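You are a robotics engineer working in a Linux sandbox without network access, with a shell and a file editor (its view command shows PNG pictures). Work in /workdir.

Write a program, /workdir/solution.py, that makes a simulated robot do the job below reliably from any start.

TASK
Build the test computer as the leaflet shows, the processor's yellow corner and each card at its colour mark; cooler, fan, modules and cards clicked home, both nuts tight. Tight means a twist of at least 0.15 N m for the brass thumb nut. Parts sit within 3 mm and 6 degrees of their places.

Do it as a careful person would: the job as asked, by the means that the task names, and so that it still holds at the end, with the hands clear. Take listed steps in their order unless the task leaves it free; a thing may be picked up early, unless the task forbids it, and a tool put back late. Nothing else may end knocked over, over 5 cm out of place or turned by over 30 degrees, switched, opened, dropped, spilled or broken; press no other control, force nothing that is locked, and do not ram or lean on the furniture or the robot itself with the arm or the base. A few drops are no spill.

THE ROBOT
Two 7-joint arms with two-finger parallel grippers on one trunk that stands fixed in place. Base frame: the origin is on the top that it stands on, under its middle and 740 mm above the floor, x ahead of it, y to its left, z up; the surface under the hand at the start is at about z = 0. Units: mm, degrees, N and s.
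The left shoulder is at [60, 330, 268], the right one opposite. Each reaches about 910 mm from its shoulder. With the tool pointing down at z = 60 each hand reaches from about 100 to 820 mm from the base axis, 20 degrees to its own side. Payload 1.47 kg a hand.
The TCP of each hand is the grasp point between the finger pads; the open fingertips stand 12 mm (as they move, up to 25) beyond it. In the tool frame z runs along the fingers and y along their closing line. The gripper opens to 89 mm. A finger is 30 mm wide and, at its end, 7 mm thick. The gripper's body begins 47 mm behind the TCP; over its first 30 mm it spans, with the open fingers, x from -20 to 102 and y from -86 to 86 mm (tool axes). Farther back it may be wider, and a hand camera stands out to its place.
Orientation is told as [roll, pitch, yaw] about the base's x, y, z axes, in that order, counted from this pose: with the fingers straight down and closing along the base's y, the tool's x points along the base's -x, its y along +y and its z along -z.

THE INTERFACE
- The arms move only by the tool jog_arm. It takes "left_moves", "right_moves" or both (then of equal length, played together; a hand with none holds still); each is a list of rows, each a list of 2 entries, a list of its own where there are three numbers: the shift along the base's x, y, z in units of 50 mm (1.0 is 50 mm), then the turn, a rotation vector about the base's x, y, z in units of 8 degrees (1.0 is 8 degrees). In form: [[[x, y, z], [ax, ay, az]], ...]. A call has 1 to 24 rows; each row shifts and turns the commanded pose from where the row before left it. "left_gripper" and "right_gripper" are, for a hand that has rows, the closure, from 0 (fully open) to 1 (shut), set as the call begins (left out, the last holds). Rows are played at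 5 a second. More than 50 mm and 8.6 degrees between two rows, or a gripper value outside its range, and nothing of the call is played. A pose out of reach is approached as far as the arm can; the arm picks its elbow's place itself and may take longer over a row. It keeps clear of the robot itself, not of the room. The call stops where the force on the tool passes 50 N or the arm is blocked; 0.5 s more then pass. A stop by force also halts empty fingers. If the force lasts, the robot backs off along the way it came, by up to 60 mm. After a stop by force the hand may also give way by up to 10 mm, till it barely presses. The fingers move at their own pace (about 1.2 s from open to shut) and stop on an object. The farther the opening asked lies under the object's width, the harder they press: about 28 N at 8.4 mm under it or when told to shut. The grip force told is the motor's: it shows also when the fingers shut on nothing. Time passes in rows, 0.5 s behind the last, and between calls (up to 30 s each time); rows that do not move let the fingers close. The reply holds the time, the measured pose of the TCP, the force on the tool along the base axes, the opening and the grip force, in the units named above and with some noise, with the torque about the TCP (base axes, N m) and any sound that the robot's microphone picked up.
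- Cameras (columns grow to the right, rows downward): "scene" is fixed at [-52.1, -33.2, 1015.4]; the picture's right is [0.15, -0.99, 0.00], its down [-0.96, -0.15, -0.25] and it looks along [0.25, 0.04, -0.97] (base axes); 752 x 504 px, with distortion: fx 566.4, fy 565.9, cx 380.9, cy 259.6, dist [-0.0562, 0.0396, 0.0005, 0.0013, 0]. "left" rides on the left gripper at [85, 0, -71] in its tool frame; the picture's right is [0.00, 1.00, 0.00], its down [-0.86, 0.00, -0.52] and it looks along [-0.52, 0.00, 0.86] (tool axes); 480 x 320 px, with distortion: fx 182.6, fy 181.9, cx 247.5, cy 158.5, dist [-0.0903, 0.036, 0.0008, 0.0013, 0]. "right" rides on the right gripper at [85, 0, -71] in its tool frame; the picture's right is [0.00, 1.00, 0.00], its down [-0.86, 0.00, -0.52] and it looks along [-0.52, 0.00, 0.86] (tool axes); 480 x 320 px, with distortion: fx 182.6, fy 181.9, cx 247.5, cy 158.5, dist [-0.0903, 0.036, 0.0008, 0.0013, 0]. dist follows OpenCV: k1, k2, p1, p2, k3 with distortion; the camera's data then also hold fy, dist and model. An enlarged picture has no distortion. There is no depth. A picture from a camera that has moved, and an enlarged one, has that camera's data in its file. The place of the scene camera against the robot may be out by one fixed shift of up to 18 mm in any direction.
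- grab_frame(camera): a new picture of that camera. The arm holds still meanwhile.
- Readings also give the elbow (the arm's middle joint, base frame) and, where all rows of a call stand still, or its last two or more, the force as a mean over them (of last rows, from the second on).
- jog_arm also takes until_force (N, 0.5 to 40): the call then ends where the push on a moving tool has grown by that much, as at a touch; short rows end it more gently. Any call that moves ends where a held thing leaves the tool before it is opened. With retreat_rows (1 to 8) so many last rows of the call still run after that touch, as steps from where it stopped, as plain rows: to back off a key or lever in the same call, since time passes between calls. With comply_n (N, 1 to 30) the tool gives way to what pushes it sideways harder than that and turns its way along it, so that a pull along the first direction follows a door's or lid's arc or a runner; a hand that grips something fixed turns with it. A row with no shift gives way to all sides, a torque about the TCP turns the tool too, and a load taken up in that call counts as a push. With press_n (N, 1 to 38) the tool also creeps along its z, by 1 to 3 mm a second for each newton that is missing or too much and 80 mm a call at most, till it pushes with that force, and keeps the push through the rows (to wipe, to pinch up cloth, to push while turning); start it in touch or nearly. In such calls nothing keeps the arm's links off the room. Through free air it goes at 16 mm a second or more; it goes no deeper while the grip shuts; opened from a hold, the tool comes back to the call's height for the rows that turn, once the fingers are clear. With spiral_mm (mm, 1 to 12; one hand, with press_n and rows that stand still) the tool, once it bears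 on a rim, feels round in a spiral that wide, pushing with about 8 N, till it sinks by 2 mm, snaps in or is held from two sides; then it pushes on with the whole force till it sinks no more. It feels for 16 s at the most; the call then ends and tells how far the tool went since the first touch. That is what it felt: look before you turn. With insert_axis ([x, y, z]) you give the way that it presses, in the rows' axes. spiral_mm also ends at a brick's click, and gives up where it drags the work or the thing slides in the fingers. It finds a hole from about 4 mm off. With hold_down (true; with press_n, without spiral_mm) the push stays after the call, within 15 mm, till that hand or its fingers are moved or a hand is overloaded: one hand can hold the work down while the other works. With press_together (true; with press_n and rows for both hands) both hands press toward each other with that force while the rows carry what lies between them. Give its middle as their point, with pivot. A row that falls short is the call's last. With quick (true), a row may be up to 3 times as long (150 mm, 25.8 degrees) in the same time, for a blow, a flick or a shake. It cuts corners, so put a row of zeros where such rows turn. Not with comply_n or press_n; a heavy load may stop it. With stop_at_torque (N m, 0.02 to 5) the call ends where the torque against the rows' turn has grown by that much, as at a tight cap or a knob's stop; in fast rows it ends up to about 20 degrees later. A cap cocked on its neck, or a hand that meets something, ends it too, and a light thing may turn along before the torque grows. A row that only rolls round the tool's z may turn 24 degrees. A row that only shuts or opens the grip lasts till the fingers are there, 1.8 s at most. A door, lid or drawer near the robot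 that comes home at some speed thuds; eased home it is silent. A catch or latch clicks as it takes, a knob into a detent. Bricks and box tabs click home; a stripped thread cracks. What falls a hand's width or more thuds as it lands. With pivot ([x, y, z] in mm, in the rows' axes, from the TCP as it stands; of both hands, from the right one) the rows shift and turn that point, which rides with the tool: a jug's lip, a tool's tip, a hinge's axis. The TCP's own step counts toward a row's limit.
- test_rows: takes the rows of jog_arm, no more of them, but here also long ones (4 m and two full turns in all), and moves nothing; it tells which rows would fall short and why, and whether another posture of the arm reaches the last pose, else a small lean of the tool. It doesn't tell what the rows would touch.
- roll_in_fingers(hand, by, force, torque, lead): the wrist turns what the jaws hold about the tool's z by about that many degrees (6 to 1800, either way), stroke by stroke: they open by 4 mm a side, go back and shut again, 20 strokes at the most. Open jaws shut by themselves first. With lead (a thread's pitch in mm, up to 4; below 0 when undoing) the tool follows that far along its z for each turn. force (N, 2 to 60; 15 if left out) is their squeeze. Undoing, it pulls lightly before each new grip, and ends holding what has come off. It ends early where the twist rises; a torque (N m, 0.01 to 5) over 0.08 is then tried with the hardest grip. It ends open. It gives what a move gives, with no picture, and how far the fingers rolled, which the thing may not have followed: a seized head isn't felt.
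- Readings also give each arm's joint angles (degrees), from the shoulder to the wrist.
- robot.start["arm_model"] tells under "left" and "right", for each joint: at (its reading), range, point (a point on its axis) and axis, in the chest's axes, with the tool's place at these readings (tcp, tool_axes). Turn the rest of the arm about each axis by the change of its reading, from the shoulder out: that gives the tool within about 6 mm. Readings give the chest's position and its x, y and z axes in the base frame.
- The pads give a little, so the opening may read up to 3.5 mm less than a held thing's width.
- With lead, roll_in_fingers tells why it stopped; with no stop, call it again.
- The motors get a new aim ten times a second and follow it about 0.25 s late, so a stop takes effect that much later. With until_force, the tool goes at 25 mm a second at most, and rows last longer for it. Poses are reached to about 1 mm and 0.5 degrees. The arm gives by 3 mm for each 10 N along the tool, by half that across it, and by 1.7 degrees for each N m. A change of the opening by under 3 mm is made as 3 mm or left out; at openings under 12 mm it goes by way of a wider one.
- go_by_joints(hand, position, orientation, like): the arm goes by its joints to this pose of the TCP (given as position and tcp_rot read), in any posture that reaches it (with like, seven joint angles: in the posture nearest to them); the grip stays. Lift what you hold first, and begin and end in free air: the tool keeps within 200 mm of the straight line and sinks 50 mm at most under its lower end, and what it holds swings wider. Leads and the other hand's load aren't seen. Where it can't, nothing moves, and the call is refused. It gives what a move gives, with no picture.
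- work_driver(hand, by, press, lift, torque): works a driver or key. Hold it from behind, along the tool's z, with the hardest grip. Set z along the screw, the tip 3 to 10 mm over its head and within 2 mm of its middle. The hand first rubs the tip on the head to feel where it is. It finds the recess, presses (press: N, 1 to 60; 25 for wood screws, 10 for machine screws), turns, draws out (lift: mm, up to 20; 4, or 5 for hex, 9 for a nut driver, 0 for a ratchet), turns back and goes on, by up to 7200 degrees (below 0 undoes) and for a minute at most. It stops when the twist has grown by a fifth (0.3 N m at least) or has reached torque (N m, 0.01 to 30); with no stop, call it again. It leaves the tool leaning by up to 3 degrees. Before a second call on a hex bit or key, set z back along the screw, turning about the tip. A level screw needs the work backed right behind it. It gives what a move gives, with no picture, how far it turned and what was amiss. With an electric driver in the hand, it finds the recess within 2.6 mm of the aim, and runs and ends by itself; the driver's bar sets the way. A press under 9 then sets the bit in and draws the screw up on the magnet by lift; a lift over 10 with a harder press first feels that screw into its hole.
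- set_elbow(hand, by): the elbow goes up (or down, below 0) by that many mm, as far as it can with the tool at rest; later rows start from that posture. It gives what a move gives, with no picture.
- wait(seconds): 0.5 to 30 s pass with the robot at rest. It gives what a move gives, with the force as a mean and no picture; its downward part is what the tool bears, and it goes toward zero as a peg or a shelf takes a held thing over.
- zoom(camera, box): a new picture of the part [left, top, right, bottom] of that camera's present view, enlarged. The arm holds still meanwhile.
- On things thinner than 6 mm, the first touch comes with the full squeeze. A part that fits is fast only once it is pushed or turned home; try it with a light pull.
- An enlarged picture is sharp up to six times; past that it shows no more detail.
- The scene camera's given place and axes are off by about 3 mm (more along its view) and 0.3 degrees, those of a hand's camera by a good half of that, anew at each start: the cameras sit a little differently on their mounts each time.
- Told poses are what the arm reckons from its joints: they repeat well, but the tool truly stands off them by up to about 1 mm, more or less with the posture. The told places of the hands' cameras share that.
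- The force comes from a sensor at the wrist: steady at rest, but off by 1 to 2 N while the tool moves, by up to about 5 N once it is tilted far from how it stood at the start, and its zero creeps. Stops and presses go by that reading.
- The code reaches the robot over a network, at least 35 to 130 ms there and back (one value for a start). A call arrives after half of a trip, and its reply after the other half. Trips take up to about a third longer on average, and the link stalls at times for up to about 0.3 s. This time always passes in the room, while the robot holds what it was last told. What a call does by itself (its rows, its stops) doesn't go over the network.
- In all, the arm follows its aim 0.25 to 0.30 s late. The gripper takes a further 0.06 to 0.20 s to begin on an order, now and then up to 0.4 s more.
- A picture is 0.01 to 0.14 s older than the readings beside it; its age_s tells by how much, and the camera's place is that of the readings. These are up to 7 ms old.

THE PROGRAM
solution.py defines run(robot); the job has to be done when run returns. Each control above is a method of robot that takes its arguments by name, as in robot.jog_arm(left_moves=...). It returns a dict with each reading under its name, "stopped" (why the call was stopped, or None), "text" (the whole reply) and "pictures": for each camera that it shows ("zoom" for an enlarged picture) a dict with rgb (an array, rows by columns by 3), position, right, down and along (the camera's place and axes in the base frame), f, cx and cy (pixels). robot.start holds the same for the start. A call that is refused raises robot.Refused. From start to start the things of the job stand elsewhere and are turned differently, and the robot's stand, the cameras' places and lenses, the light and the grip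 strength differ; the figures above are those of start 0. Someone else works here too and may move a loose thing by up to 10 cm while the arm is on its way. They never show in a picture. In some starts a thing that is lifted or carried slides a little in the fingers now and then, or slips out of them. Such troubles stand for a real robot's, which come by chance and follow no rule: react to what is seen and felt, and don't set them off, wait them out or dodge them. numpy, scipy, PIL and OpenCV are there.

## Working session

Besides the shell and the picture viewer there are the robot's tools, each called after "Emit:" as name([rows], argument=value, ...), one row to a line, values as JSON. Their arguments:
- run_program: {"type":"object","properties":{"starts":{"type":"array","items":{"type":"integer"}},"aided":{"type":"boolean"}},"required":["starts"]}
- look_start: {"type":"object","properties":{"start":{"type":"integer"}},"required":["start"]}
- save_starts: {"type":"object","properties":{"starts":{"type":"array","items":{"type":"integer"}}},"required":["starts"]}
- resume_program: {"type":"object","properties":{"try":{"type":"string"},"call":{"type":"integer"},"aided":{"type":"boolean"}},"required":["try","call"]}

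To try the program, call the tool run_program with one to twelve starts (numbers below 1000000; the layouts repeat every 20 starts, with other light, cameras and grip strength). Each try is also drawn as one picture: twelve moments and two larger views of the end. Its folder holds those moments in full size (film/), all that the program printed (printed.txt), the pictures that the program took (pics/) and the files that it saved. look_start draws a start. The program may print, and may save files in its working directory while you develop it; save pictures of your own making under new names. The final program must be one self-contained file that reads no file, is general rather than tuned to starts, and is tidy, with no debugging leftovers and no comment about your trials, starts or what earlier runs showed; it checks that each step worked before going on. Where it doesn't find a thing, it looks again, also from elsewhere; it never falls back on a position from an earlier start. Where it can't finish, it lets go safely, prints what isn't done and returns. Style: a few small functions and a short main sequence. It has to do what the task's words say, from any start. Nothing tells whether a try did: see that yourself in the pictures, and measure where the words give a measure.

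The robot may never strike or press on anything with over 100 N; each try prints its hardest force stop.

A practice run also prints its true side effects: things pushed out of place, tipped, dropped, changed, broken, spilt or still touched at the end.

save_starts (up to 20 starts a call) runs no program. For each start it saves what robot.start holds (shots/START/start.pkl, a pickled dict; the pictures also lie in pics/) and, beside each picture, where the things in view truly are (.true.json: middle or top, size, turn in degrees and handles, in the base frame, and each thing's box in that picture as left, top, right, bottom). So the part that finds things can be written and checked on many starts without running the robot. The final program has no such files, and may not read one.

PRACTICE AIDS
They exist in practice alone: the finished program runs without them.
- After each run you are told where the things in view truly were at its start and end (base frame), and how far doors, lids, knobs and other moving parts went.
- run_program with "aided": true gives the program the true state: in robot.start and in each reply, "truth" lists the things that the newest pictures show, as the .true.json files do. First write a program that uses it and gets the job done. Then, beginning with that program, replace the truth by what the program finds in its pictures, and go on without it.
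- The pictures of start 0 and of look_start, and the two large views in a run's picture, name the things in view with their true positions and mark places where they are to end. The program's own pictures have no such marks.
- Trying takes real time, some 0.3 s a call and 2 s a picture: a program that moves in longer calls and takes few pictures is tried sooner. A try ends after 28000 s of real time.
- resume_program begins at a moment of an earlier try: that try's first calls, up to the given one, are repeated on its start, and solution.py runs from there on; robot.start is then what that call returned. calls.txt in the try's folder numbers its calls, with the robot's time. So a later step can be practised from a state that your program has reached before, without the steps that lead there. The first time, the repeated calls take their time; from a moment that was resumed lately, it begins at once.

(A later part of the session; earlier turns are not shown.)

```bash
cd /workdir; cat src/e_*.py src/j_*.py
```

```text
# ---------------------------------------------------------------- moving

CEILING = 128    # nothing on the table but the leaflet reaches this height
OPEN = 89
TOO_TIGHT = -4   # the least margin that an arm can work with
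TABLE = (np.eye(4), box((-300, 900), (-900, 900), (-100, 0))[None])
LOW_AIR = (np.eye(4), box((-300, 900), (-900, 900), (-100, CEILING))[None])
STILL = [[0, 0, 0], [0, 0, 0]]
PAD = frame((0, 0, 17))    # the middle of what the pads hold


def camera_of(picture):
    camera = frame(picture['position'])
    camera[:3, :3] = np.c_[picture['right'], picture['down'], picture['along']]
    return camera


def above(tool, part=None, place=None):
    """The tool's pose, raised till it, and a part at this place in it, hang clear of everything."""
    points = np.r_[hand_skin(18), apply(place, part.shape.skin) if part else np.zeros((0, 3))]
    return raised(tool, max(CEILING + 15 - apply(tool, points)[:, 2].min(), 0))


class Arm:
    def __init__(self, robot, side, room):
        self.robot, self.side, self.room = robot, side, room
        self.chain, self.refused, self.grey = Chain(robot.start, side), [], 128
        self.read(robot.start)
        self.pose[:3, :3] = self.chain.tcp[:3, :3]
        self.aim, self.lens = self.pose, robot.start['pictures'][side]
        self.told_mount = self.mount = inv(self.pose) @ camera_of(self.lens)

    def read(self, reply):
        self.reply, self.gap = reply, reply[self.side + '_finger_gap']
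        heard = ''.join(line for line in reply['text'].splitlines() if line.startswith('heard'))
        self.room.clicks += heard.count('snap') + heard.count('click') - heard.count('pop')
        self.joints = np.array(reply[self.side + '_joint angles'])
        self.force = np.array(reply[self.side + '_contact_force'])
        turn = Rotation.from_euler('xyz', reply[self.side + '_tcp_rot'], degrees=True)
        self.pose = frame(reply[self.side + '_position'], turn.as_rotvec(degrees=True)) @ DOWN

    def call(self, control, **arguments):
        self.read(getattr(self.robot, control)(**arguments))
        return self.reply['stopped']

    def play(self, rows, gap=None, **options):
        if gap is not None:
            options[self.side + '_gripper'] = float(np.clip(1 - gap / OPEN, 0, 1))
        return self.call('jog_arm', **{self.side + '_moves': rows}, **options)

    def jog(self, goal, pace=30, **options):
        """Goes straight to the goal, pace mm to a row; tells why it stopped, if it did."""
        shift, turn = goal[:3, 3] - self.aim[:3, 3], turn_between(self.aim, goal)
        count = int(np.clip(max(np.linalg.norm(shift) / pace, np.linalg.norm(turn) / 6) + 1, 1, 22))
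        stopped = self.play([[list(shift / count / 50), list(turn / count / 8)]] * count + [STILL] * 2, **options)
        self.aim = self.pose if stopped else goal
        return stopped

    def glide(self, goal, pace=30, within=1.2, **options):
        """Goes straight to the goal, and corrects till the hand is within so many mm of it."""
        for _ in range(5):
            if self.jog(goal, pace, **options):
                raise Trouble(f'the {self.side} hand met something')
            miss = np.linalg.norm(self.pose[:3, 3] - goal[:3, 3])
            if miss < within and np.linalg.norm(turn_between(self.pose, goal)) < 0.5:
                return
            self.aim = self.pose
        if miss > within + 1.5:
            raise Trouble(f'the {self.side} hand was held up')

    def touch(self, goal, force=4):
        """Goes slowly toward the goal till something pushes back; tells how far above the goal it ended."""
        self.jog(goal, 2, until_force=force)
        return self.pose[2, 3] - goal[2, 3]

    def yield_through(self, rows, **options):
        """Plays rows in which the hand gives way to what it touches."""
        stopped = self.play(rows, **options)
        self.aim = self.pose
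        return stopped

    def press(self, force, rows, **options):
        """Pushes straight down with this force while so many rows pass. The push stays."""
        self.yield_through([STILL] * rows, press_n=force, insert_axis=[0, 0, -1], **options)

    def feel_round(self):
        """Presses lightly and feels round in a spiral till what the hand holds sinks in."""
        self.press(10, 4, spiral_mm=4)

    def relax(self):
        self.press(1, 6, comply_n=1)

    def twist(self, angle, **options):
        """Turns the hand clockwise with what it grips; tells whether the torque stopped it almost at once."""
        start, count = self.pose, int(angle / 6)
        stopped = self.yield_through([[[0, 0, 0], [0, 0, -angle / count / 8]]] * count, comply_n=1.5, **options)
        return 'torque' in (stopped or '') and np.linalg.norm(turn_between(start, self.pose)) < 20

    def rise(self):
        """Goes straight up, gently at first, till the fingers and what they hold are clear of everything."""
        top = above(self.aim, self.load(), self.load() and self.load().place)
        if top[2, 3] > self.aim[2, 3] + 5:
            self.jog(backed(self.aim, min(20, top[2, 3] - self.aim[2, 3])), 6)
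            self.glide(frame(self.aim[:3, 3] * (1, 1, 0) - top[:3, 3] * (1, 1, 0)) @ top, within=3)

    def grip(self, gap):
        self.play([STILL] * int(4 + abs(gap - self.gap) / 12), gap)

    def bear_down(self, force, floor, rock=0):
        """Pushes down, ever harder up to this force, till a click is heard or the hand is at the floor.

        The hand rocks by so many mm along its x. The push slants toward the shoulder, since the loaded arm bends
        away from it, and gives way to what pushes it sideways. It ends early if the hand skids. The push stays.
        """
        start, unloaded, push = self.pose[:3, 3], self.force, np.zeros(3)
        inward = unit((self.chain.points[0] - start) * (1, 1, 0))
        swing = np.diff(np.sin(np.linspace(0, 2 * np.pi, 9)))[:, None] * rock * unit(self.pose[:3, 0] * (1, 1, 0))
        while push[2] < force and self.pose[2, 3] > floor and self.room.clicks < 1:
            shift = 3 * (0.4 * inward - UP) + 0.35 * push * (1, 1, 0)
            stopped = self.play([[list(row / 50), [0, 0, 0]] for row in shift / 8 + swing] + [STILL] * 2)
            self.aim, push = self.pose if stopped else frame(shift) @ self.aim, self.force - unloaded
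            if stopped or np.linalg.norm((self.pose[:3, 3] - start)[:2]) > 4:
                return

    def ease(self):
        """Takes the strain off the hand where it stands."""
        self.jog(self.pose, 3)

    def load(self):
        return next((thing for thing in self.room.things if thing.base is self), None)

    def margins(self, joints, solids):
        """How much room each posture leaves the arm, in mm beyond what it needs."""
        chain, other = self.chain, self.room.other(self)
        balls, links = chain.balls(joints), (chain.owner > 0) & (chain.owner < 6)
        shunned = chain.owner < (6 if other.load() and not other.load().ready else 7)    # hands may meet to pass a part
        others = other.chain.balls(other.joints[None])[:, shunned]
        return np.min([chain.own_clearance(balls) - 15, 3 * (chain.slack(joints) - 4),
                       ball_gaps(balls, chain.radii, others, chain.radii[shunned]) - 15,
                       (balls[..., 1] - chain.radii).min(1) - self.room.wall,
                       (distance_to(solids, balls[:, links]) - chain.radii[links]).min(1) - 10,
                       *(3 * np.abs(joints - posture)[:, :6].max(1) - 45 for posture in self.refused)], 0)

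    def follow(self, joints, poses):
        """Where these postures end as the hand goes through the poses, and their least margins on the way."""
        margins, solids = np.full(len(joints), 35.), [TABLE, STAND, self.room.leaflet] + self.room.solids()[:1]
        for pose in poses:
            joints, reached = self.chain.solve(pose, joints, 10)
            bent = 2 * (joints[:, [3, 5]] - (35, 15)).min(1)
            forward = ((160, 130) - np.abs(joints[:, [0, 2]])).min(1) / 2
            margins = np.min([margins, self.margins(joints, solids), bent, forward, np.where(reached, 35, -1e3)], 0)
        return joints, margins

    def posture_for(self, poses):
        """The posture at the first pose from which the hand best goes through the others, and its margin."""
        joints = self.chain.postures(poses[-1])
        if not len(joints):
            return None, -1e3
        joints, margins = self.follow(joints, poses[::-1])
        best = (margins - 0.04 * np.abs(joints[:, 2]) - 0.01 * np.abs(joints - self.joints).sum(1)).argmax()
        return joints[best], margins[best]

    def route(self, posture):
        """Postures on the way to this one, between which the joints can turn evenly without touching anything."""
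        load, solids = self.load(), [LOW_AIR, self.room.leaflet]
        points = hand_skin(round(self.gap), 60)
        if load:
            points = np.r_[points, apply(load.place, skin(load.shape.boxes, 60))]

        def room_at(path):
            return np.minimum(self.margins(path, solids), distance_to(solids, placed(self.chain.tools(path), points)).min(1))

        def is_free(start, end):
            room = room_at(np.linspace(start, end, int(np.abs(end - start).max() / 6) + 2))
            return room.min() >= min(room[0] - 2, room[-1] - 2, 8)

        def extended(ways, stop):
            nearest = sorted(ways, key=lambda way: 40 * len(way) + np.abs(way[-1] - stop).max())[:3]
            return next((way + [stop] for way in nearest if is_free(way[-1], stop)), None)

        if is_free(self.joints, posture):
            return [posture]
        trees = [[self.joints]], [[posture]]
        for spread in np.linspace(5, 50, 1000):
            stop = self.joints + (posture - self.joints) * random.uniform(0.2, 0.8) + random.normal(size=7) * spread * 0.6
            stop[[1, 3]] -= spread * random.uniform(0, 0.6)
            if stop[5] > 15 and room_at(stop[None])[0] > 8:
                out, back = ways = [extended(tree, stop) for tree in trees]
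                if out and back:
                    return out[1:] + back[-2::-1]
                for tree, way in zip(trees, ways):
                    tree.extend([way] if way else [])
        raise Trouble(f'the {self.side} arm has no free way')

    def travel(self, posture, goal):
        """Goes through the free air above the work to this posture, which has the hand at the goal."""
        stops, steps = [self.joints] + self.route(posture), []
        for a, b in zip(stops, stops[1:]):
            steps.extend(np.linspace(a, b, int((np.abs(b - a) / (60, 40, 60, 40, 60, 40, 150)).max()) + 2)[1:])
        for like, pose in zip(steps, [*self.chain.tools(np.array(steps))[:-1], goal]):
            angles = Rotation.from_matrix((pose @ DOWN)[:3, :3]).as_euler('xyz', degrees=True)
            try:
                stopped = self.call('go_by_joints', hand=self.side, position=list(pose[:3, 3]), orientation=list(angles),
                                    like=list(like))
            except self.robot.Refused:
                self.refused.append(like)
                raise
            self.aim = self.pose if stopped else pose
            if stopped:
                raise Trouble(f'the {self.side} arm was stopped on its way')

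    def go(self, goal):
        posture, margin = self.posture_for([goal])
        if margin < 0:
            raise Trouble(f'the {self.side} arm cannot get there')
        self.travel(posture, goal)

    def park(self):
        """Goes high over its side of the table, with the shoulder turned as far out of the way as the room allows."""
        place = upright(345, -350 * self.chain.mirror, 500, 180) @ DOWN
        if np.abs(self.aim - place).max() > 1e-6:
            joints, margins = self.follow(self.chain.postures(place), [place])
            self.travel(joints[(10 * np.minimum(margins, 0) - np.abs(joints[:, 0] - 65)).argmax()], place)

    def look(self, point, span):
        """An enlarged picture that shows about span mm to either side of the point."""
        x, y, depth = apply(inv(self.pose @ self.mount), point)
        half = np.clip(self.lens['f'] * span / depth, 27, 159) * np.array([1.5, 1])
        bend = 1 - 0.06 * min((x * x + y * y) / depth ** 2, 1)
        middle = np.array([x, y]) / depth * bend * self.lens['f'] + (self.lens['cx'], self.lens['cy'])
        middle = np.clip(middle, half, (480, 320) - half)
        picture = self.robot.zoom(camera=self.side, box=[*(middle - half), *(middle + half)])['pictures']['zoom']
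        self.pose = camera_of(picture) @ inv(self.told_mount)
        return View(picture, self.pose @ self.mount, [(self.pose, hand_boxes(self.gap))], self.grey)

    def look_round(self, point):
        """A wide view; it also tells which colour the grey table has for this camera."""
        view = self.look(point, 290)
        self.grey = view.grey = np.median(view.rgb, (0, 1))
        return view

    def look_twice(self, point, *spans):
        """For each span, two views of the point from either side of where the hand is."""
        pairs = [[self.aim @ frame((0, aside, 0)) for aside in pair] for pair in ((-25, 25), (-40, 0), (40, 0))]
        views = []
        for pose in max(pairs, key=lambda pair: min(self.follow(self.joints[None], pair)[1][0], 10)):
            self.glide(pose, within=3)
            views.append([self.look(point, span) for span in spans])
        return list(zip(*views))

    def calibrate(self):
        """Finds the camera's true place on the hand from its view of the open fingers."""
        views = [self.look(apply(self.pose, (0, y, 0)), 22) for y in (-47, 47)]
        for view in views:
            view.hand = []
        best = Match(self.pose, 0, 0)
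        for depth in 2, 4, 6, 2:
            match = fit(FINGERS, views, Guess(best.pose, self.pose, (2.5, 2, depth, 0.3, 0.02, 0.3)), [])
            best = match if match.share >= best.share else best
        if best.share < 0.65:
            self.glide(raised(self.aim, 20), within=3)
            raise Trouble(f'the {self.side} fingers are not to be seen')
        self.mount = inv(best.pose) @ self.pose @ self.mount


# ---------------------------------------------------------------- the job

PATIENCE = 15    # troubles with one kind of part


def draw_back(room):
    """Sees what the hands still hold, and lifts them clear of the work."""
    for arm in room.arms:
        arm.call('wait', seconds=0.5)
        arm.aim, load = arm.pose, arm.load()
        if load and not holds(arm, load.kind.width_in(inv(load.place))):
            seat = room.chassis.pose @ upright(*load.seat)
            if load.shape is NUT and np.linalg.norm((load.pose - seat)[:2, 3]) < 12:    # it may be on its stud
                load.set(seat, room.chassis)
            else:
                load.lose()
        if not arm.load() and arm.gap < OPEN - 10:
            arm.grip(arm.gap + 10)
        arm.rise()


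def install(room, part):
    if part.base is room.chassis:
        arm = return_to(room, part)
    else:
        take(room, part)
        arm = put(room, part)
    if part.shape is NUT:
        tighten(part, arm)
    arm.rise()
    if not part.kind.force:
        check_seat(room, part, arm)


def persist(room, parts):
    """Installs parts of one kind, in any order. After any trouble it looks at everything afresh and tries again."""
    troubles, troubled = 0, False
    while parts and troubles < PATIENCE:
        try:
            if troubled:
                draw_back(room)
                if parts[0].base is None:
                    parts[0].lose()
            if troubled or not room.marks:
                survey(room)
            if troubled and parts[0].base in (None, *room.holders):
                parts.append(parts.pop(0))    # another one may be in its way
            troubled = False
            install(room, parts[0])
            parts.pop(0).done, room.clicks, room.before = True, 0, {}
        except (Trouble, room.robot.Refused) as trouble:
            print(f'{parts[0].name}: {trouble}')
            troubles, troubled = troubles + 1, True
    return not parts


def finish(room):
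    """Sets down what a hand still holds and takes both hands away from the work."""
    try:
        draw_back(room)
        for arm in room.arms:
            if arm.load():
                lay_down(room, arm, arm.load())
            arm.park()
    except (Trouble, room.robot.Refused) as trouble:
        print(f'While drawing back: {trouble}')


def run(robot):
    room = Room(robot)
    built = all(persist(room, [part for part in room.parts if part.name == name]) for name in KINDS)
    finish(room)
    print('The computer is built.' if built else 'Not done: ' + ', '.join(p.name for p in room.parts if not p.done))
```

```bash
cd /workdir; cat src/g_*.py
```

```text
# ---------------------------------------------------------------- finding the things

MAP = np.dstack(np.mgrid[0:620:4, -600:600:4]).astype(float)    # places on the table
GREEN, BLUE = (100, 175, 0.15), (185, 230, 0.15)                # from and to which hue, and the least saturation
PAINTS = {PROCESSOR: (245, 350, 0.06), REGULATOR: (20, 65, 0.25), MEMORY: GREEN, NUT: (20, 65, 0.25)}
FLAT_TURNS = [np.outer(range(-40, 41, 20), (0, 1, 0)), 180 * np.eye(3)] * 2    # a flat part looks much alike after these
LIKELY, CLEAR = 0.1, 0.35                                       # how surely a loose part is recognised


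def measure(room, thing, views, doubt, pivot=None):
    """Corrects the thing's pose from the views; tells how surely it was there, or 0."""
    pivot = frame(thing.middle) if pivot is None else pivot
    match = fit(thing.shape, views, Guess(thing.pose, pivot, doubt), room.solids(thing))
    if match.share > SURE:
        thing.set(match.pose, thing.base)
    return match.share * (match.share > SURE)


def measure_waiting(room, part, views, doubt):
    """Measures a part that waits to be picked; a board may lean either way in its slot."""
    if part.base in room.arms:
        return measure(room, part, views, (doubt, 1, 1, 0.5, doubt + 1, 2 * doubt), part.pose @ frame(part.kind.core))
    if part.kind.is_board and part.base:
        return measure(room, part, views, (doubt / 1.5, doubt / 1.5, 0.3, 0.2, 3, doubt / 3), part.pose @ part.foot)
    askew = 2 if len(views) > 1 and not part.base else 0.3
    return measure(room, part, views, (doubt, doubt, askew, askew / 2, askew / 2, doubt))


def overlook(room):
    """Parks the arms and takes a wide view from each."""
    for thing in room.chassis, *room.holders:
        if thing.found:
            thing.place = upright(*thing.place[:2, 3], 0, yaw_of(thing.place))
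    for arm in sorted(room.arms, key=lambda arm: arm.pose[1, 3] * arm.chain.mirror):
        arm.park()
    return {arm: arm.look_round((300, -170 * arm.chain.mirror, 0)) for arm in room.arms}


def nearest_first(room, point):
    return sorted(room.arms, key=lambda arm: np.linalg.norm(arm.pose[:3, 3] - point))


def balanced(view):
    """The view's picture without its colour cast."""
    return (view.rgb * 128 / view.grey).astype(np.float32)


def has_hue(rgb, hues):
    hue, saturation, _ = cv2.split(cv2.cvtColor(rgb, cv2.COLOR_RGB2HSV))
    return (hues[0] < hue) & (hue < hues[1]) & (saturation > hues[2])


def mapped(view, picture, height):
    """A picture of the view laid out on the map, as if all that it shows were at this height."""
    spots = view.project(np.dstack([MAP, np.full(MAP.shape[:2], height)])).astype(np.float32)
    return cv2.remap(picture.astype(np.float32), spots, None, cv2.INTER_LINEAR)


def rectangles(views, hues, plate, count):
    """Poses in which a plate, given as a box, best covers what has these hues."""
    mask = np.max([mapped(view, has_hue(balanced(view), hues), plate[2] + plate[5]) for view in views], 0)
    around, scores = np.dstack(np.mgrid[-180:181:4, -180:181:4]), []
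    for yaw in range(0, 180, 3):
        out = (np.abs(around @ upright(0, 0, 0, yaw)[:2, :2]) - plate[3:5]).max(2)
        scores.append(cv2.filter2D(mask, -1, 2. * (out < 0) - (out < 12), borderType=cv2.BORDER_CONSTANT))
    scores = np.array(scores)
    for _ in range(count):
        turn, *cell = np.unravel_index(scores.argmax(), scores.shape)
        scores[:, np.linalg.norm(MAP - MAP[*cell], axis=2) < 170] = 0
        for quarter in range(4):
            yield upright(*MAP[*cell], 0, 3 * turn + 90 * quarter) @ frame(-plate[:3] * (1, 1, 0))


def locate(room, thing, wide):
    """Finds the chassis or a holder, where it was or else by its colour."""
    def check(arm):
        view = arm.look(thing.pose[:3, 3], 170)
        seen = measure(room, thing, [view], (3, 3, 3, 0.1, 0.1, 1.5))
        thing.place = upright(*view.ground(view.project(thing.pose[:3, 3]), 0), yaw_of(thing.pose))
        return seen

    if thing.found and check(nearest_first(room, thing.middle)[0]):
        return
    loaded = Shape(thing.shape.boxes, [thing.shape.edges] + [
        turned(part.shape.edges[::3], part.place) for part in room.parts if part.base is thing])
    plate = (GREEN, CHASSIS.boxes[1], 1) if thing is room.chassis else (BLUE, thing.shape.boxes[0], 2)
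    matches = [fit(loaded, [wide[nearest_first(room, pose[:3, 3])[0]]], Guess(pose, pose, (6, 6, 3, 0.1, 0.1, 3)), [])
               for pose in rectangles(wide.values(), *plate)]
    thing.place = max(matches, key=lambda match: match.share).pose
    if not any(map(check, nearest_first(room, thing.middle))):
        thing.place = NOWHERE
        raise Trouble(f'the {thing.name} is not to be seen')


def sharp(view):
    """Where the view has clear edges."""
    smooth = np.log(cv2.GaussianBlur(balanced(view), (0, 0), 0.8) + 20)
    return cv2.morphologyEx(smooth, cv2.MORPH_GRADIENT, np.ones((3, 3))).max(2) > 0.2


def locate_leaflet(room, wide):
    """Takes the nearest long edge across the far side of the table for the leaflet's foot."""
    edges = np.max([mapped(view, sharp(view) & ~view.cover(room.solids(), 6), 0) for view in wide.values()], 0)
    points, lines = MAP[(edges > 0.3) & (MAP[..., 0] > 360)], [(600, 0, 0)]
    for yaw in range(-10, 11):
        counts = np.bincount((points @ (1, np.tan(np.radians(yaw))) // 4).astype(int))
        lines += [(4 * k, yaw, counts[k]) for k in np.flatnonzero(counts > 45)[:3]]
    nearest = min(lines)[0]
    room.put_leaflet(*max((line for line in lines if line[0] < nearest + 30), key=lambda line: line[2] - line[0] / 2)[:2])


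def main_colour(views, points, solids):
    """Which of red, green and blue (0, 1 or 2) the points show most."""
    colours = np.concatenate([view.colours(points[view.shows(points, solids)]) for view in views])
    if len(colours) < 3:
        raise Trouble('a colour is not to be seen')
    return np.median(colours - colours.mean(1, keepdims=True), 0).argmax()


def read_marks(room):
    middles = [apply(room.chassis.pose, (*mark.mean(0), 15.5)) for mark in MARKS]
    views = [arm.look(middles[1], 150) for arm in room.arms]
    for view in views:
        seen = fit(CHASSIS, [view], Guess(room.chassis.pose, room.chassis.pose, (3, 3, 0.3, 0.1, 0.1, 0.5)), [])
        view.move(room.chassis.pose @ inv(seen.pose))
    spread = np.c_[np.r_[circle(0, 0, 2), circle(0, 0, 4)], np.zeros(24)]
    marks = {main_colour(views, middle + spread, room.solids()): seat for middle, seat in zip(middles, CARD_SEATS)}
    if len(marks) < 3:
        raise Trouble('the colour marks cannot be told apart')
    room.marks = marks


def changes(view, before):
    """Where the view differs from an earlier one from about the same place."""
    spots = np.dstack(np.meshgrid(*map(np.arange, view.rgb.shape[1::-1])))
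    source = before.project(view.ground(spots, 15)).astype(np.float32)
    now, then = (np.log(cv2.GaussianBlur(rgb, (0, 0), 0.7) + 30) for rgb in (
        balanced(view), cv2.remap(balanced(before), source, None, cv2.INTER_LINEAR, borderMode=cv2.BORDER_REPLICATE)))
    return np.maximum(now - cv2.dilate(then, np.ones((3, 3))), cv2.erode(then, np.ones((3, 3))) - now).max(2) > 0.15


def unexplained(room, view, before):
    """Where the view shows something that is not accounted for."""
    colours = cv2.GaussianBlur(balanced(view), (0, 0), 1)
    odd = (sharp(view) | has_hue(colours, (70, 350, 0.12))) & ~view.cover(room.obstacles(), 3)
    for holder in room.holders:
        bare = view.cover([(holder.pose, holder.shape.boxes[:1])], -3) & ~view.cover(room.solids(holder), 5)
        odd |= bare & ~has_hue(colours, BLUE)
    if before:
        odd |= changes(view, before) & ~view.cover([room.leaflet], 0)
    filled = cv2.morphologyEx(odd.astype(np.uint8), cv2.MORPH_CLOSE, np.ones((5, 5)))
    return cv2.morphologyEx(filled, cv2.MORPH_OPEN, np.ones((5, 5)))


def suspects(room, view, before):
    """The places and radii of the things in the view that are not accounted for."""
    blobs = cv2.dilate(unexplained(room, view, before), np.ones((7, 7)))
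    for contour in cv2.findContours(blobs, cv2.RETR_EXTERNAL, cv2.CHAIN_APPROX_SIMPLE)[0]:
        middle, radius = cv2.minEnclosingCircle(view.ground(contour[:, 0], 15)[:, :2].astype(np.float32))
        if 0 < middle[0] < 640 and abs(middle[1]) < 620:
            yield np.r_[middle, 15], radius - 6


def darkness(view):
    """How black each pixel is, from 0 to 1; the hand does not count."""
    black = np.interp(cv2.blur(balanced(view), (3, 3)).max(2), (25, 85), (1, 0))
    return (black * ~view.cover(view.hand, 2)).astype(np.float32)


def likeness(view, shape, pose, solids):
    """How well what lies within the outline stands out and has the thing's own colour or grain, from 0 to 1."""
    def share(mask):
        return (mask & inside).sum() / max(inside.sum(), 1)

    inside, distinct = view.cover([(pose, shape.boxes)], -1), contrast(view, shape, pose)
    if shape is COOLER:
        distinct = max(distinct, share(sharp(view)), 0.5)
    if shape is FAN:    # seen edge on or half hidden, it is like any dark bar
        distinct = max(distinct, 0.65) * min(len(view.edges(shape, pose, solids)[0]) / 170, 1) ** 0.75
        distinct *= min(share(darkness(view) > 0.5) / 0.4, 1)
    return distinct ** 2 * (min(share(has_hue(balanced(view), PAINTS[shape])) / 0.3, 1) if shape in PAINTS else 1)


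def recognise(room, part, views, place, reach=1):
    """How surely the part lies near the place, in any way, from 0 to 1; and its likeliest pose."""
    shape, solids, slack, eye = part.shape, room.solids(part), 1 + part.shape.radius / 15, views[0].eye
    twins = [other.middle for other in room.parts if other.shape is shape and other is not part]

    def refit(pose, views):
        pivot = frame(apply(pose, shape.middle) - eye) @ views[0].camera
        pose, share, least = fit(shape, views, Guess(pose, pivot, (slack, slack, 6, 7, 7, 7)), solids)
        sight = unit(apply(pose, shape.middle) - eye)
        alone = all(np.linalg.norm(np.cross(twin - eye, sight)) > 9 for twin in twins)
        looks = (share + least) / 2 * np.mean([likeness(view, shape, pose, solids) for view in views])
        sunk = -distance_to(solids + [TABLE], apply(pose, shape.skin)).min() * (len(views) > 1)
        return alone * part.steadiness(pose) * np.interp(sunk, (4, 11), (1, 0.4)) * looks, pose

    columns = np.c_[circle(*place[:2], 0.6 * shape.radius), np.zeros(12)] + np.arange(8, 30)[:, None, None] * UP
    bed = part.bed if part.found else 8 + np.median((distance_to(solids, columns) < 2).sum(0))
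    poses = likely_poses(shape, views[0], place, reach * (5 + 7 * slack), bed, 6 * (shape is FAN) * darkness(views[0]))
    poses = [pose for _, pose in sorted((refit(pose, views[:1]) for pose in poses), key=by_worth)[-8:]]
    best = max((refit(pose, views) for pose in poses + [part.pose] * int(part.found)), key=by_worth)
    for turns in FLAT_TURNS if part.kind.is_board else FLAT_TURNS[1:2] * (shape is FAN):
        poses = [best[1] @ frame(part.kind.core, turn) @ frame(-part.kind.core) for turn in turns]
        best = max(best, *(refit(pose, views) for pose in poses), key=by_worth)
    return best


def put_at_rest(room, part, pose, view, doubt=12):
    """Takes this for the loose part's pose: on what lies under it, and the right way round of those that look alike."""
    middle = apply(pose, part.shape.middle)
    if part.shape is BAR and tilt_of(pose) > 90 or part.shape is FAN and wrong_label(pose, view):
        pose = pose @ frame(2 * part.shape.middle, (180, 0, 0))
    if part.shape is REGULATOR and wrong_face(pose, view):
        pose = pose @ upright(0, 0, 0, 180)
    if tilt_of(pose) < (3 if part.shape is PROCESSOR else 7):
        pose = upright(*middle, yaw_of(pose)) @ frame(-part.shape.middle)
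    points, away = apply(pose, part.shape.hull), unit(middle - view.eye)
    steps, solids = np.linspace(-doubt, doubt, 97), near(room.solids(part) + [TABLE], middle, part.shape.radius + 15)
    gaps = np.array([distance_to(solids, points + step * away).min() for step in steps])
    part.set(frame(steps[(np.abs(gaps) + 0.1 * np.abs(steps)).argmin()] * away) @ pose, None)
    if part.shape is NUT:
        part.place = part.pose @ upright(0, 0, 0, np.degrees(np.arctan2(pose[2, 1], pose[2, 0])))
    if part.shape is PROCESSOR and tilt_of(pose) < 60:
        part.place = part.pose @ upright(0, 0, 0, 90 * yellow_corner(part, view))


def wrong_label(pose, view):
    """Whether the fan clearly shows its bare underside where this pose has its bright label, or the reverse."""
    facing_eye = unit(apply(inv(pose), view.eye) - FAN.middle)[2]
    hub, rim = (np.median(view.colours(apply(pose, np.c_[ring, np.full(len(ring), 12 * (facing_eye > 0))])))
                for ring in (circle(0, 0, 4), np.r_[rectangle(0, 0, 22, 15), rectangle(0, 0, 15, 22)]))
    return abs(facing_eye) > 0.3 and (facing_eye > 0) != (hub > 1.5 * rim)


def wrong_face(pose, view):
    """Whether the regulator clearly shows its bare back where this pose has its row of components, or the reverse."""
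    row, bare = (view.colours(apply(pose, np.linspace((0, -28, z), (0, 28, z))))[:, 0] for z in (-26, -7))
    facing_eye = unit(apply(inv(pose), view.eye))[0]
    return abs(facing_eye) > 0.5 and (facing_eye < 0) != (np.mean(row < 0.7 * bare) > 0.2)


def yellow_corner(part, view):
    """By how many quarter turns the processor's yellow corner is off the one where it is taken to be."""
    patch = np.c_[circle(-17.3, -17.3, 1.2), np.full(12, 2.6)]
    corners = [view.colours(apply(part.pose @ upright(0, 0, 0, 90 * k), patch)) for k in range(4)]
    return np.argmax([np.median(colours[:, 1] - colours[:, 2]) for colours in corners])


def search_from(room, part, wide, before):
    """Looks closer at what these wide views show, the likeliest first; tells whether the part is there."""
    last = room.holders[0].middle if part.last_seen is None else part.last_seen
    places = [] if part.last_seen is None else [(200, 1, nearest_first(room, last)[0], np.r_[last[:2], 20])]
    for arm, view in wide.items():
        for place, radius in suspects(room, view, before.get(arm)):
            size = np.exp(-abs(np.log(max(radius, 1) / part.shape.radius)))
            far = np.linalg.norm(place - last) / 2 + np.linalg.norm(place - view.eye)
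            if size > 0.35:
                places.append((far - 400 * size, min(1.5 * size, 1), arm, place))
    best = LIKELY, None, None
    for _, size, arm, place in sorted(places, key=by_worth)[:10]:
        view = arm.look(place, max(85, part.shape.radius + 25))
        worth, pose = recognise(room, part, [view], place)
        in_vain = sum(np.linalg.norm(apply(pose, part.shape.middle) - old) < 25 for old in part.missed_at)
        best = max(best, (worth * size * 0.6 ** in_vain, pose, view), key=by_worth)
        if best[0] > CLEAR:
            break
    if best[2]:
        put_at_rest(room, part, *best[1:])
    if best[0] > CLEAR:
        room.wall = min(room.wall, part.middle[1] - 35)
    return part.found


def search_elsewhere(room, part):
    """Looks for the part from other places than where the arms are parked."""
    for arm, (x, y) in itertools.product(room.arms, ((300, 0), (380, -200), (380, 200), (480, -60))):
        try:
            arm.go(upright(x, y * arm.chain.mirror, 420, 180) @ DOWN)
        except Trouble:
            continue
        found = search_from(room, part, {arm: arm.look_round(arm.pose[:3, 3] * (0.85, 1, 0))}, {})
        arm.park()
        if found:
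            return
    raise Trouble('it is not to be seen')


def survey(room):
    """Finds the chassis, the holders, the leaflet and the parts that wait to be fitted."""
    for arm in room.arms:
        if arm.mount is arm.told_mount and arm.gap > OPEN - 1:
            arm.calibrate()
    wide = overlook(room)
    for thing in room.chassis, *room.holders:
        locate(room, thing, wide)
    locate_leaflet(room, wide)
    if not room.marks:
        read_marks(room)
    waiting = [part for part in room.parts if part.base not in (room.chassis, *room.arms)]
    for part in waiting:
        if not part.found or not any(is_there(room, arm, part) for arm in nearest_first(room, part.middle)):
            part.lose()
    for part in sorted(waiting, key=lambda part: (part.shape is NUT, part.shape is COOLER)):
        if not part.found:
            search_from(room, part, wide, room.before)


def is_there(room, arm, part):
    view = arm.look(part.middle, max(85, part.shape.radius + 25))
    if not measure_waiting(room, part, [view], 3):
        return False
    if part.shape is PROCESSOR and yellow_corner(part, view):
        put_at_rest(room, part, part.pose, view)
    return True


def inspect(room, part):
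    """Finds out from close by just how a loose part lies."""
    def choices():
        points, solids = apply(part.pose, random.choice(part.shape.skin, 60)), room.obstacles(part)
        for arm, yaw, back in itertools.product(room.arms, range(0, 360, 45), (30, -40, 120)):
            hover = upright(*part.middle[:2], 175 + part.shape.radius, yaw) @ DOWN @ frame((back, 0, 0))
            posture, margin = arm.posture_for([hover])
            hidden = hidden_by(solids, (hover @ arm.mount)[:3, 3], points + 2 * UP).mean()
            yield margin - abs(back - 30) / 8 - 30 * hidden + random.uniform(0, 8), arm, hover, posture

    worth, arm, hover, posture = max(choices(), key=by_worth)
    if worth < -40:
        raise Trouble('it is out of reach')
    arm.travel(posture, hover)
    arm.grip(OPEN)
    views, = arm.look_twice(part.middle, part.shape.radius + 40)
    worth, pose = recognise(room, part, views, part.middle)
    if worth < CLEAR:    # it may have rolled or toppled
        worth, pose = max((worth, pose), recognise(room, part, views, part.middle, 2.3), key=by_worth)
    if worth < LIKELY:
        part.missed_at.append(part.middle)
        raise Trouble('it is not where it was')
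    put_at_rest(room, part, pose, views[0], 4)
```

```bash
cd /workdir; cat src/h_*.py
```

```text
# ---------------------------------------------------------------- taking the parts

LEANS = range(-30, 91, 5)    # about the closing line; above 0 the hand's camera is on the upper side
TIP, SHUT_TIPS = fingertip(0) * UP, block(0, 0, 15, 7, fingertip(0) - 41, fingertip(0))[None]


def holds(arm, width):
    return max(0.87 * width - 2, 0.7) < arm.gap < width + 3


def leaning(heading, roll, lean):
    """A tool's turn from the bearing and slope of its closing line, and its lean about that line."""
    return frame(turn=(0, 0, heading - 90)) @ frame(turn=(roll, 0, 0)) @ DOWN @ frame(turn=(0, lean, 0))


def pinches(part):
    """Grips across any side of a loose part. The deep, central ones from which it can be righted are worth most."""
    kind, pose, bed, radius = part.kind, part.pose, part.bed, part.shape.radius
    for axis in random.choice(np.flatnonzero(kind.widths), 6000):
        spin = upright(0, 0, 0, random.uniform(0, 360) if part.shape is NUT else 0)
        line, width = (pose @ spin)[:3, axis] * random.choice((-1, 1)), kind.widths[axis]
        askew, lean, tip = random.choice((0, random.uniform(-22, 22))), random.uniform(-35, 65), fingertip(width)
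        roll = np.degrees(np.arcsin(line[2].clip(-1, 1))) + askew
        if abs(roll) > 45:
            continue
        tool = frame(apply(pose, kind.core)) @ leaning(np.degrees(np.arctan2(line[1], line[0])), roll, lean)
        tool = tool @ frame((random.normal() * (0.35 * radius + 3), 0, 15 - tip))
        tool = backed(tool, max(bed + 1.5 - lowest(tool, width + 5), 0) + max(random.normal() * 0.4 * radius, 0))
        x, y, z = apply(inv(tool) @ pose, part.shape.hull).T
        between, pressed = y[(np.abs(x) < 17) & (z < tip + 1)], y[(np.abs(x) < 12) & (z < tip - 2)]
        if len(pressed) and np.ptp(pressed) > 0.8 * width and np.ptp(between) < width + 5 and z.min() > -44:
            grip = inv(pose) @ tool @ frame((0, (between.min() + between.max()) / 2, 0))
            x, _, z = apply(inv(grip), part.shape.middle)
            pitch, sideways = np.degrees([np.arctan2(grip[2, 0], -grip[2, 2]), np.arcsin(grip[2, 1].clip(-1, 1))])
            most = LEANS[-1] if part.shape is PROCESSOR else 55
            left = 0 if kind.is_board else max(LEANS[0] - pitch, pitch - most, abs(sideways))
            left += 40 * (part.shape is COOLER and axis == 1 and left > 60)    # it would roll back over its tab
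            worth = 3 * min(tip - z, 12) - abs(x) + 1.5 * x * grip[2, 0] - left - 0.1 * abs(pitch) * (not kind.is_board)
            yield worth - 0.2 * abs(lean) - abs(askew) - 0.5 * abs(roll), grip


def edge_grips(part):
    """Grips on a lying board that leave the other hand room: from end to end, or across it to one side.

    A level hand gets its tips down beside the board; one that is at the board's slant needs room under it.
    """
    kind, far = part.kind, min(38, part.shape.boxes[0, 4] - 11)
    places = [(2, aside, abs(aside) / 2) for aside in {-far, -22, 22, far}] + [(1, 0, 30)] * bool(kind.widths[1])
    for (axis, aside, worth), line, lean in itertools.product(places, (-1, 1), (0, -15, 15)):
        x, y, z = line * part.pose[:3, axis]
        width, slant = kind.widths[axis], np.degrees(np.arcsin(np.clip(z, -1, 1)))
        for roll, depth in (0, width / 2 * abs(z)), (slant, 4):
            tips = frame(apply(part.pose, kind.core + (0, aside, 0))) @ leaning(np.degrees(np.arctan2(y, x)), roll, lean)
            if abs(slant) < 44:
                tool = tips @ frame((0, 0, depth + 4 * bool(lean) - fingertip(width)))
                yield worth - abs(lean) - abs(slant - roll) - abs(roll) / 3, inv(part.pose) @ tool


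def grips_beside(part, held):
    """The grips for fitting a board that keep clear of a hand that holds it so."""
    hand, fingers = [(held, hand_boxes(part.kind.width_in(held)))], hand_skin(20, 8)
    return [(worth, grip) for worth, grip in part.kind.grips() if distance_to(hand, apply(grip, fingers)).min() > 3]


def room_onward(room, arm, part, grip):
    """The room at the seat for this grip, or for the other hand if the part has to be passed to it."""
    if not part.kind.is_edgewise(grip):
        return best_seat(room, arm, part, grip)[0]
    return 25 * any(best_seat(room, room.other(arm), part, second)[0] > 0 for _, second in grips_beside(part, grip))


def best_grip(room, part, grips, arms, for_seat=True):
    """The arm, grip and first posture that leave most room at the part, and at its seat if it is to go there."""
    best, pose = (-1e3, None), part.gripped_pose
    for worth, grip in sorted(grips, key=by_worth, reverse=True):
        if worth < best[0]:
            break
        shut = 5 + 10 * room.hand_room(pose @ grip, part.kind.width_in(grip) + 2, part)
        for arm in arms:
            failures = sum(arm is other and alike(pose @ grip, tool) for other, tool in part.failed)
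            most = worth - 0.02 * abs(pose[1, 3] - arm.chain.points[0, 1]) - 12 * failures
            needed = max(25 + best[0] - most, TOO_TIGHT)
            if needed < min(25, shut):
                margin, posture = approach(room, arm, part, pose, grip)
                if for_seat and margin > needed:
                    margin = min(margin, room_onward(room, arm, part, grip))
                if margin > needed:
                    best = most + min(margin, shut, 25) - 25, (arm, grip, posture)
    return best[1]


def reach_for(room, part, arm, grip, posture):
    """Closes in on the part, looking again at each stage, till the fingers are round it."""
    def tool():
        pads = part.gripped_pose @ grip @ PAD
        plumb = edgewise and tilt_of(pads @ DOWN) < 5
        return (upright(*pads[:3, 3], yaw_of(pads @ DOWN)) @ DOWN if plumb else pads) @ inv(PAD)

    views, seen, edgewise = [], 0, part.kind.is_edgewise(grip)
    thin = part.kind is BY_LID or part.shape is PROCESSOR and part.bed < 17
    deeper = 8 if edgewise else 3 * thin    # down till they touch beside a thin part
    note('pick', arm.side, 'tilt', tilt_of(part.pose), 'tool tilt', tilt_of(tool() @ DOWN), 'mid', apply(inv(grip), part.shape.middle)) #DEV
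    arm.travel(posture, above(backed(tool(), 50), part, inv(grip)))
    arm.grip(part.kind.opening_for(grip))
    clear = min(apply(part.pose, part.shape.skin)[:, 2].max() + 12 - lowest(tool(), arm.gap), 50)
    for span, doubt in (40, 3), (5, 1):
        views.append(arm.look(part.middle, part.shape.span + span))
        before, seen = seen, measure_waiting(room, part, views, doubt)
        if seen <= 0.6 * before:
            raise Trouble('it is not where it was')
        arm.glide(backed(tool(), clear), until_force=8)
    arm.glide(backed(tool(), 3 + deeper / 2), within=0.7, until_force=6)
    if arm.touch(backed(tool(), -deeper)) > 2.5 + deeper:
        raise Trouble('the fingers met something')
    if deeper:
        note('edge', (inv(tool()) @ arm.pose)[:3, 3], arm.force) #DEV
        arm.jog(backed(arm.pose, fingertip(part.kind.width_in(grip)) - fingertip(arm.gap) - 2))


def pick(room, part, arm, grip, posture):
    part.failed.append((arm, part.gripped_pose @ grip))
    reach_for(room, part, arm, grip, posture)
    arm.grip(0)
    place = frame((inv(arm.pose) @ part.gripped_pose @ grip)[:3, 3] * (1, 0, 1)) @ inv(grip)
    if part.kind.is_edgewise(grip) and arm.gap < 6:    # it may have tipped up between the pads
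        place = inv(part.kind.grip(-part.kind.widths[2], -90 * np.sign(grip[1, 0]), aside=grip[1, 3]))
    if not holds(arm, part.kind.width_in(inv(place))):
        if part.base in room.holders:
            part.set(part.pose, None)
        raise Trouble('the fingers missed it')
    part.failed.pop()
    part.base, part.place = arm, place


def free_spots(room, part):
    """Places on the table with much room round them and in easy reach of both hands, each after its worth."""
    spots = MAP[35:115:5, 50:251:5].reshape(-1, 2) @ np.eye(2, 3) + 5 * UP
    free = distance_to(room.obstacles(part), spots) - part.shape.radius
    away = np.linalg.norm(spots[:, None, :2] - [arm.chain.points[0, :2] for arm in room.arms], axis=2)
    worth = np.minimum(free, 70) - 0.3 * np.maximum(np.abs(away - 480) - 170, 0).sum(1) - 1e3 * (free < 15)
    for _ in range(8):
        best = worth.argmax()
        yield worth[best], spots[best] * (1, 1, 0)
        worth[np.linalg.norm(spots - spots[best], axis=1) < 50] -= 100


def lay_down(room, arm, part):
    """Sets the held part on a free place of the table: a board as flat as the hand can, any other as upright."""
    def choices():
        spots = list(free_spots(room, part))
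        for lean, roll in itertools.product(LEANS, (0, -40, 40)):
            tool = leaning(90, roll, lean)
            pose = tool @ part.place
            bottom = apply(pose, part.shape.hull)[:, 2].min()
            drop = max(bottom + 1.5 - lowest(tool, arm.gap), 0)
            tilt = np.degrees(np.arccos(min(abs(pose[2, 0]), 1))) if part.kind.is_board else tilt_of(pose)
            tilt += 3 * np.clip(tilt - 62, 0, 20) * (part.shape is PROCESSOR)    # it would topple back from its edge
            tool = frame(-apply(pose, part.shape.middle) * (1, 1, 0) + (drop - bottom) * UP) @ tool
            for (worth, spot), yaw in itertools.product(spots, range(0, 360, 30)):
                yield worth / 3 - tilt - drop - 0.1 * abs(lean) - 0.4 * abs(roll), upright(*spot, yaw) @ tool

    for _, tool in sorted(choices(), key=by_worth, reverse=True):
        margin, posture = approach(room, arm, part, tool @ part.place, inv(part.place))
        if margin > 12:
            break
    else:
        raise Trouble('there is no room to set it down')
    note('lay', tool[:3, 3], 'tool tilt', tilt_of(tool @ DOWN), 'part tilt', tilt_of(tool @ part.place), 'margin', margin) #DEV
    arm.travel(posture, above(backed(tool, 50), part, part.place))
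    if not arm.jog(backed(tool, 25), until_force=6):
        arm.touch(backed(tool, -3), 2.5)
    part.set(raised(part.pose, -part.bed), None)
    arm.grip(arm.gap + 12)
    arm.rise()


def hand_over(room, giver, part):
    """Passes a board that is held by its edges to the other hand, which takes its faces; else lays it down."""
    held, mirror = inv(part.place), giver.chain.mirror
    slant = frame(turn=(-45 * mirror, 0, 0)) @ upright(0, 0, 0, 90 * mirror * np.sign(held[0, 2]))
    meetings = [upright(340, 0, 290, yaw) @ slant @ held for yaw in (0, -15, 15, -30, 30)]
    margin, meeting = max(((min(giver.posture_for([tool])[1], 20), tool) for tool in meetings), key=by_worth)
    if margin > 0:
        giver.go(meeting)
    choice = margin > 0 and best_grip(room, part, grips_beside(part, held), [room.other(giver)])
    if not choice:
        return lay_down(room, giver, part)
    try:
        pick(room, part, *choice)
        part.ready = True
    except Trouble as trouble:
        print(f'{part.name}: {trouble}')
    idle = room.other(part.base)
    idle.grip(idle.gap + 14)
    idle.jog(idle.aim @ frame((0, 0, -110)), 15)
    idle.park()
    if not part.ready:
        lay_down(room, giver, part)


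def pushes(room, part):
    """Pushes that take a loose part toward where there is more room: worth, the tool's pose, and the shift."""
    solids, radius, bed = near(room.obstacles(part) + [TABLE], part.middle, 200), part.shape.radius, part.bed
    points, middle = apply(part.pose, part.shape.skin), part.middle
    funnel = np.concatenate([np.c_[circle(*middle[:2], 0.7 * radius + 8 + height / 2), np.full(12, bed + height)]
                             for height in (4, 25, 50, 80)])
    for heading in range(0, 360, 15):
        lane = upright(*middle[:2], 0, heading)
        shifts, (x, y, z) = np.arange(0, 51, 5)[:, None] * lane[:3, 0], apply(inv(lane) @ part.pose, part.shape.hull).T
        sunk = (distance_to(solids, points + 2.5 * UP + shifts[:, None]) < 0).sum(1)
        shifts = shifts[:np.argmax(np.r_[sunk > sunk[0] + 1, True]) + 1]
        worths = np.minimum(distance_to(solids, funnel + shifts[:, None]), 20).mean(1) + np.arange(len(shifts)) / 4
        worths -= np.linalg.norm(middle + shifts - (330, 0, 0), axis=1) / 20
        for _ in range(60):
            tool = leaning(random.uniform(0, 360), *random.normal(size=2) * (12, 15))
            aside, height = random.normal() * 0.3 * radius, bed + max(0.5, random.uniform(-0.3, 0.8) * (z.max() - bed))
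            tool[1:3, 3] = aside - fingertip(0) * tool[1, 2], height - lowest(tool, 0)
            hand, met = apply(tool, hand_skin(0, 30)), (np.abs(y - aside) < 20) & (z > height)
            overlap = -distance_to([(tool, SHUT_TIPS)], np.c_[np.full(len(y), apply(tool, TIP)[0]), y, z]).min()
            if overlap > 0.5 and met.any():
                tool[0, 3] = x[met].min() - 2.5 - hand[hand[:, 2] < z.max() + 5, 0].max()
                free = distance_to(solids, apply(lane @ tool, hand_skin(0)) + shifts[:, None]).min(1) > 0
                steps = np.argmin(np.r_[free, False]) - 1
                if steps > 1:
                    worth = worths[steps] + 1.5 * min(overlap, 4) - abs(aside) / 10 - tilt_of(tool @ DOWN) / 20
                    yield worth, lane @ tool, shifts[steps]


def push(room, part, choices):
    """Makes the best of these pushes for which an arm has room, with its shut fingertips."""
    def untried_worth(choice):
        return choice[0] - 2 * sum(alike(choice[1], tool) for _, tool in part.failed)

    for (_, tool, shift), arm in itertools.product(sorted(choices, key=untried_worth, reverse=True), room.arms):
        way = [frame(share * shift) @ tool for share in (0, 0.5, 1)]
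        if all(room.hand_room(pose, 0, part) > 0 for pose in way):
            posture, margin = arm.posture_for([above(tool), *way, above(way[-1])])
            if margin > 5:
                break
    else:
        raise Trouble('no hand can get at it')
    note('push', arm.side, shift, 'tool tilt', tilt_of(tool @ DOWN), 'z', lowest(tool, 0) - part.bed) #DEV
    part.failed.append((arm, tool))
    arm.travel(posture, above(tool))
    arm.grip(0)
    arm.glide(raised(tool, 10), until_force=6)
    arm.touch(raised(tool, -1.5), 2.5)
    start = arm.pose
    arm.jog(frame(shift) @ arm.aim, 3, until_force=5)
    arm.jog(frame(-2 * unit(shift)) @ arm.aim)
    part.set(frame((arm.pose - start)[:3, 3] * (1, 1, 0)) @ part.pose, part.base)
    note('pushed', (arm.pose - start)[:3, 3]) #DEV
    arm.rise()


def is_stuck(room, part):
    """Whether a loose part has something over it, or has withstood the last two tries."""
    way = apply(part.pose, part.shape.skin) + np.arange(25, 100, 3)[:, None, None] * UP
    in_slot = part.kind.is_board and tilt_of(part.pose) < 7
    return not in_slot and (len(part.failed) % 3 == 2 or distance_to(room.solids(part), way).min() < -2.5)


def fitting_grip(room, part):
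    """The best of the grips in which the part can be fitted, if it lies so that there is one."""
    if part.shape is PROCESSOR and part.base is None and tilt_of(part.pose) < 10:
        part.kind = BY_LID
        grips = [(worth - 100 * abs((part.pose @ grip)[2, 1]), grip) for worth, grip in BY_LID.grips()]
        if choice := best_grip(room, part, grips, room.arms):
            return choice
    part.kind = KINDS[part.name]
    return tilt_of(part.pose) < (60 if part.kind.is_board else 30) and best_grip(room, part, part.kind.grips(), room.arms)


def fetch(room, part):
    """Picks the part up, if possible in a grip in which it can be fitted; failing that, pushes it elsewhere."""
    if not part.found:
        search_elsewhere(room, part)
    if part.base is None:
        inspect(room, part)
    wide = overlook(room)
    room.before = room.before or wide
    if part.base is None and is_stuck(room, part):
        return push(room, part, pushes(room, part))
    choice = fitting_grip(room, part)
    part.ready = bool(choice)
    choice = choice or part.kind.is_board and best_grip(room, part, edge_grips(part), room.arms)
    choice = choice or best_grip(room, part, pinches(part), room.arms, for_seat=False)
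    if not choice:
        return push(room, part, pushes(room, part) if part.base is None else [])
    pick(room, part, *choice)
    part.base.rise()
    if not holds(part.base, part.kind.width_in(inv(part.place))):
        raise Trouble('it slipped out')


def take(room, part):
    """Gets the part into a hand, in a grip in which it can be fitted; first rights, moves or passes it if need be."""
    for _ in range(9):
        if part.base not in room.arms:
            fetch(room, part)
        elif part.ready:
            return
        elif part.kind.is_edgewise(inv(part.place)):
            hand_over(room, part.base, part)
        else:
            lay_down(room, part.base, part)
    raise Trouble('it cannot be got into a good grip')
```

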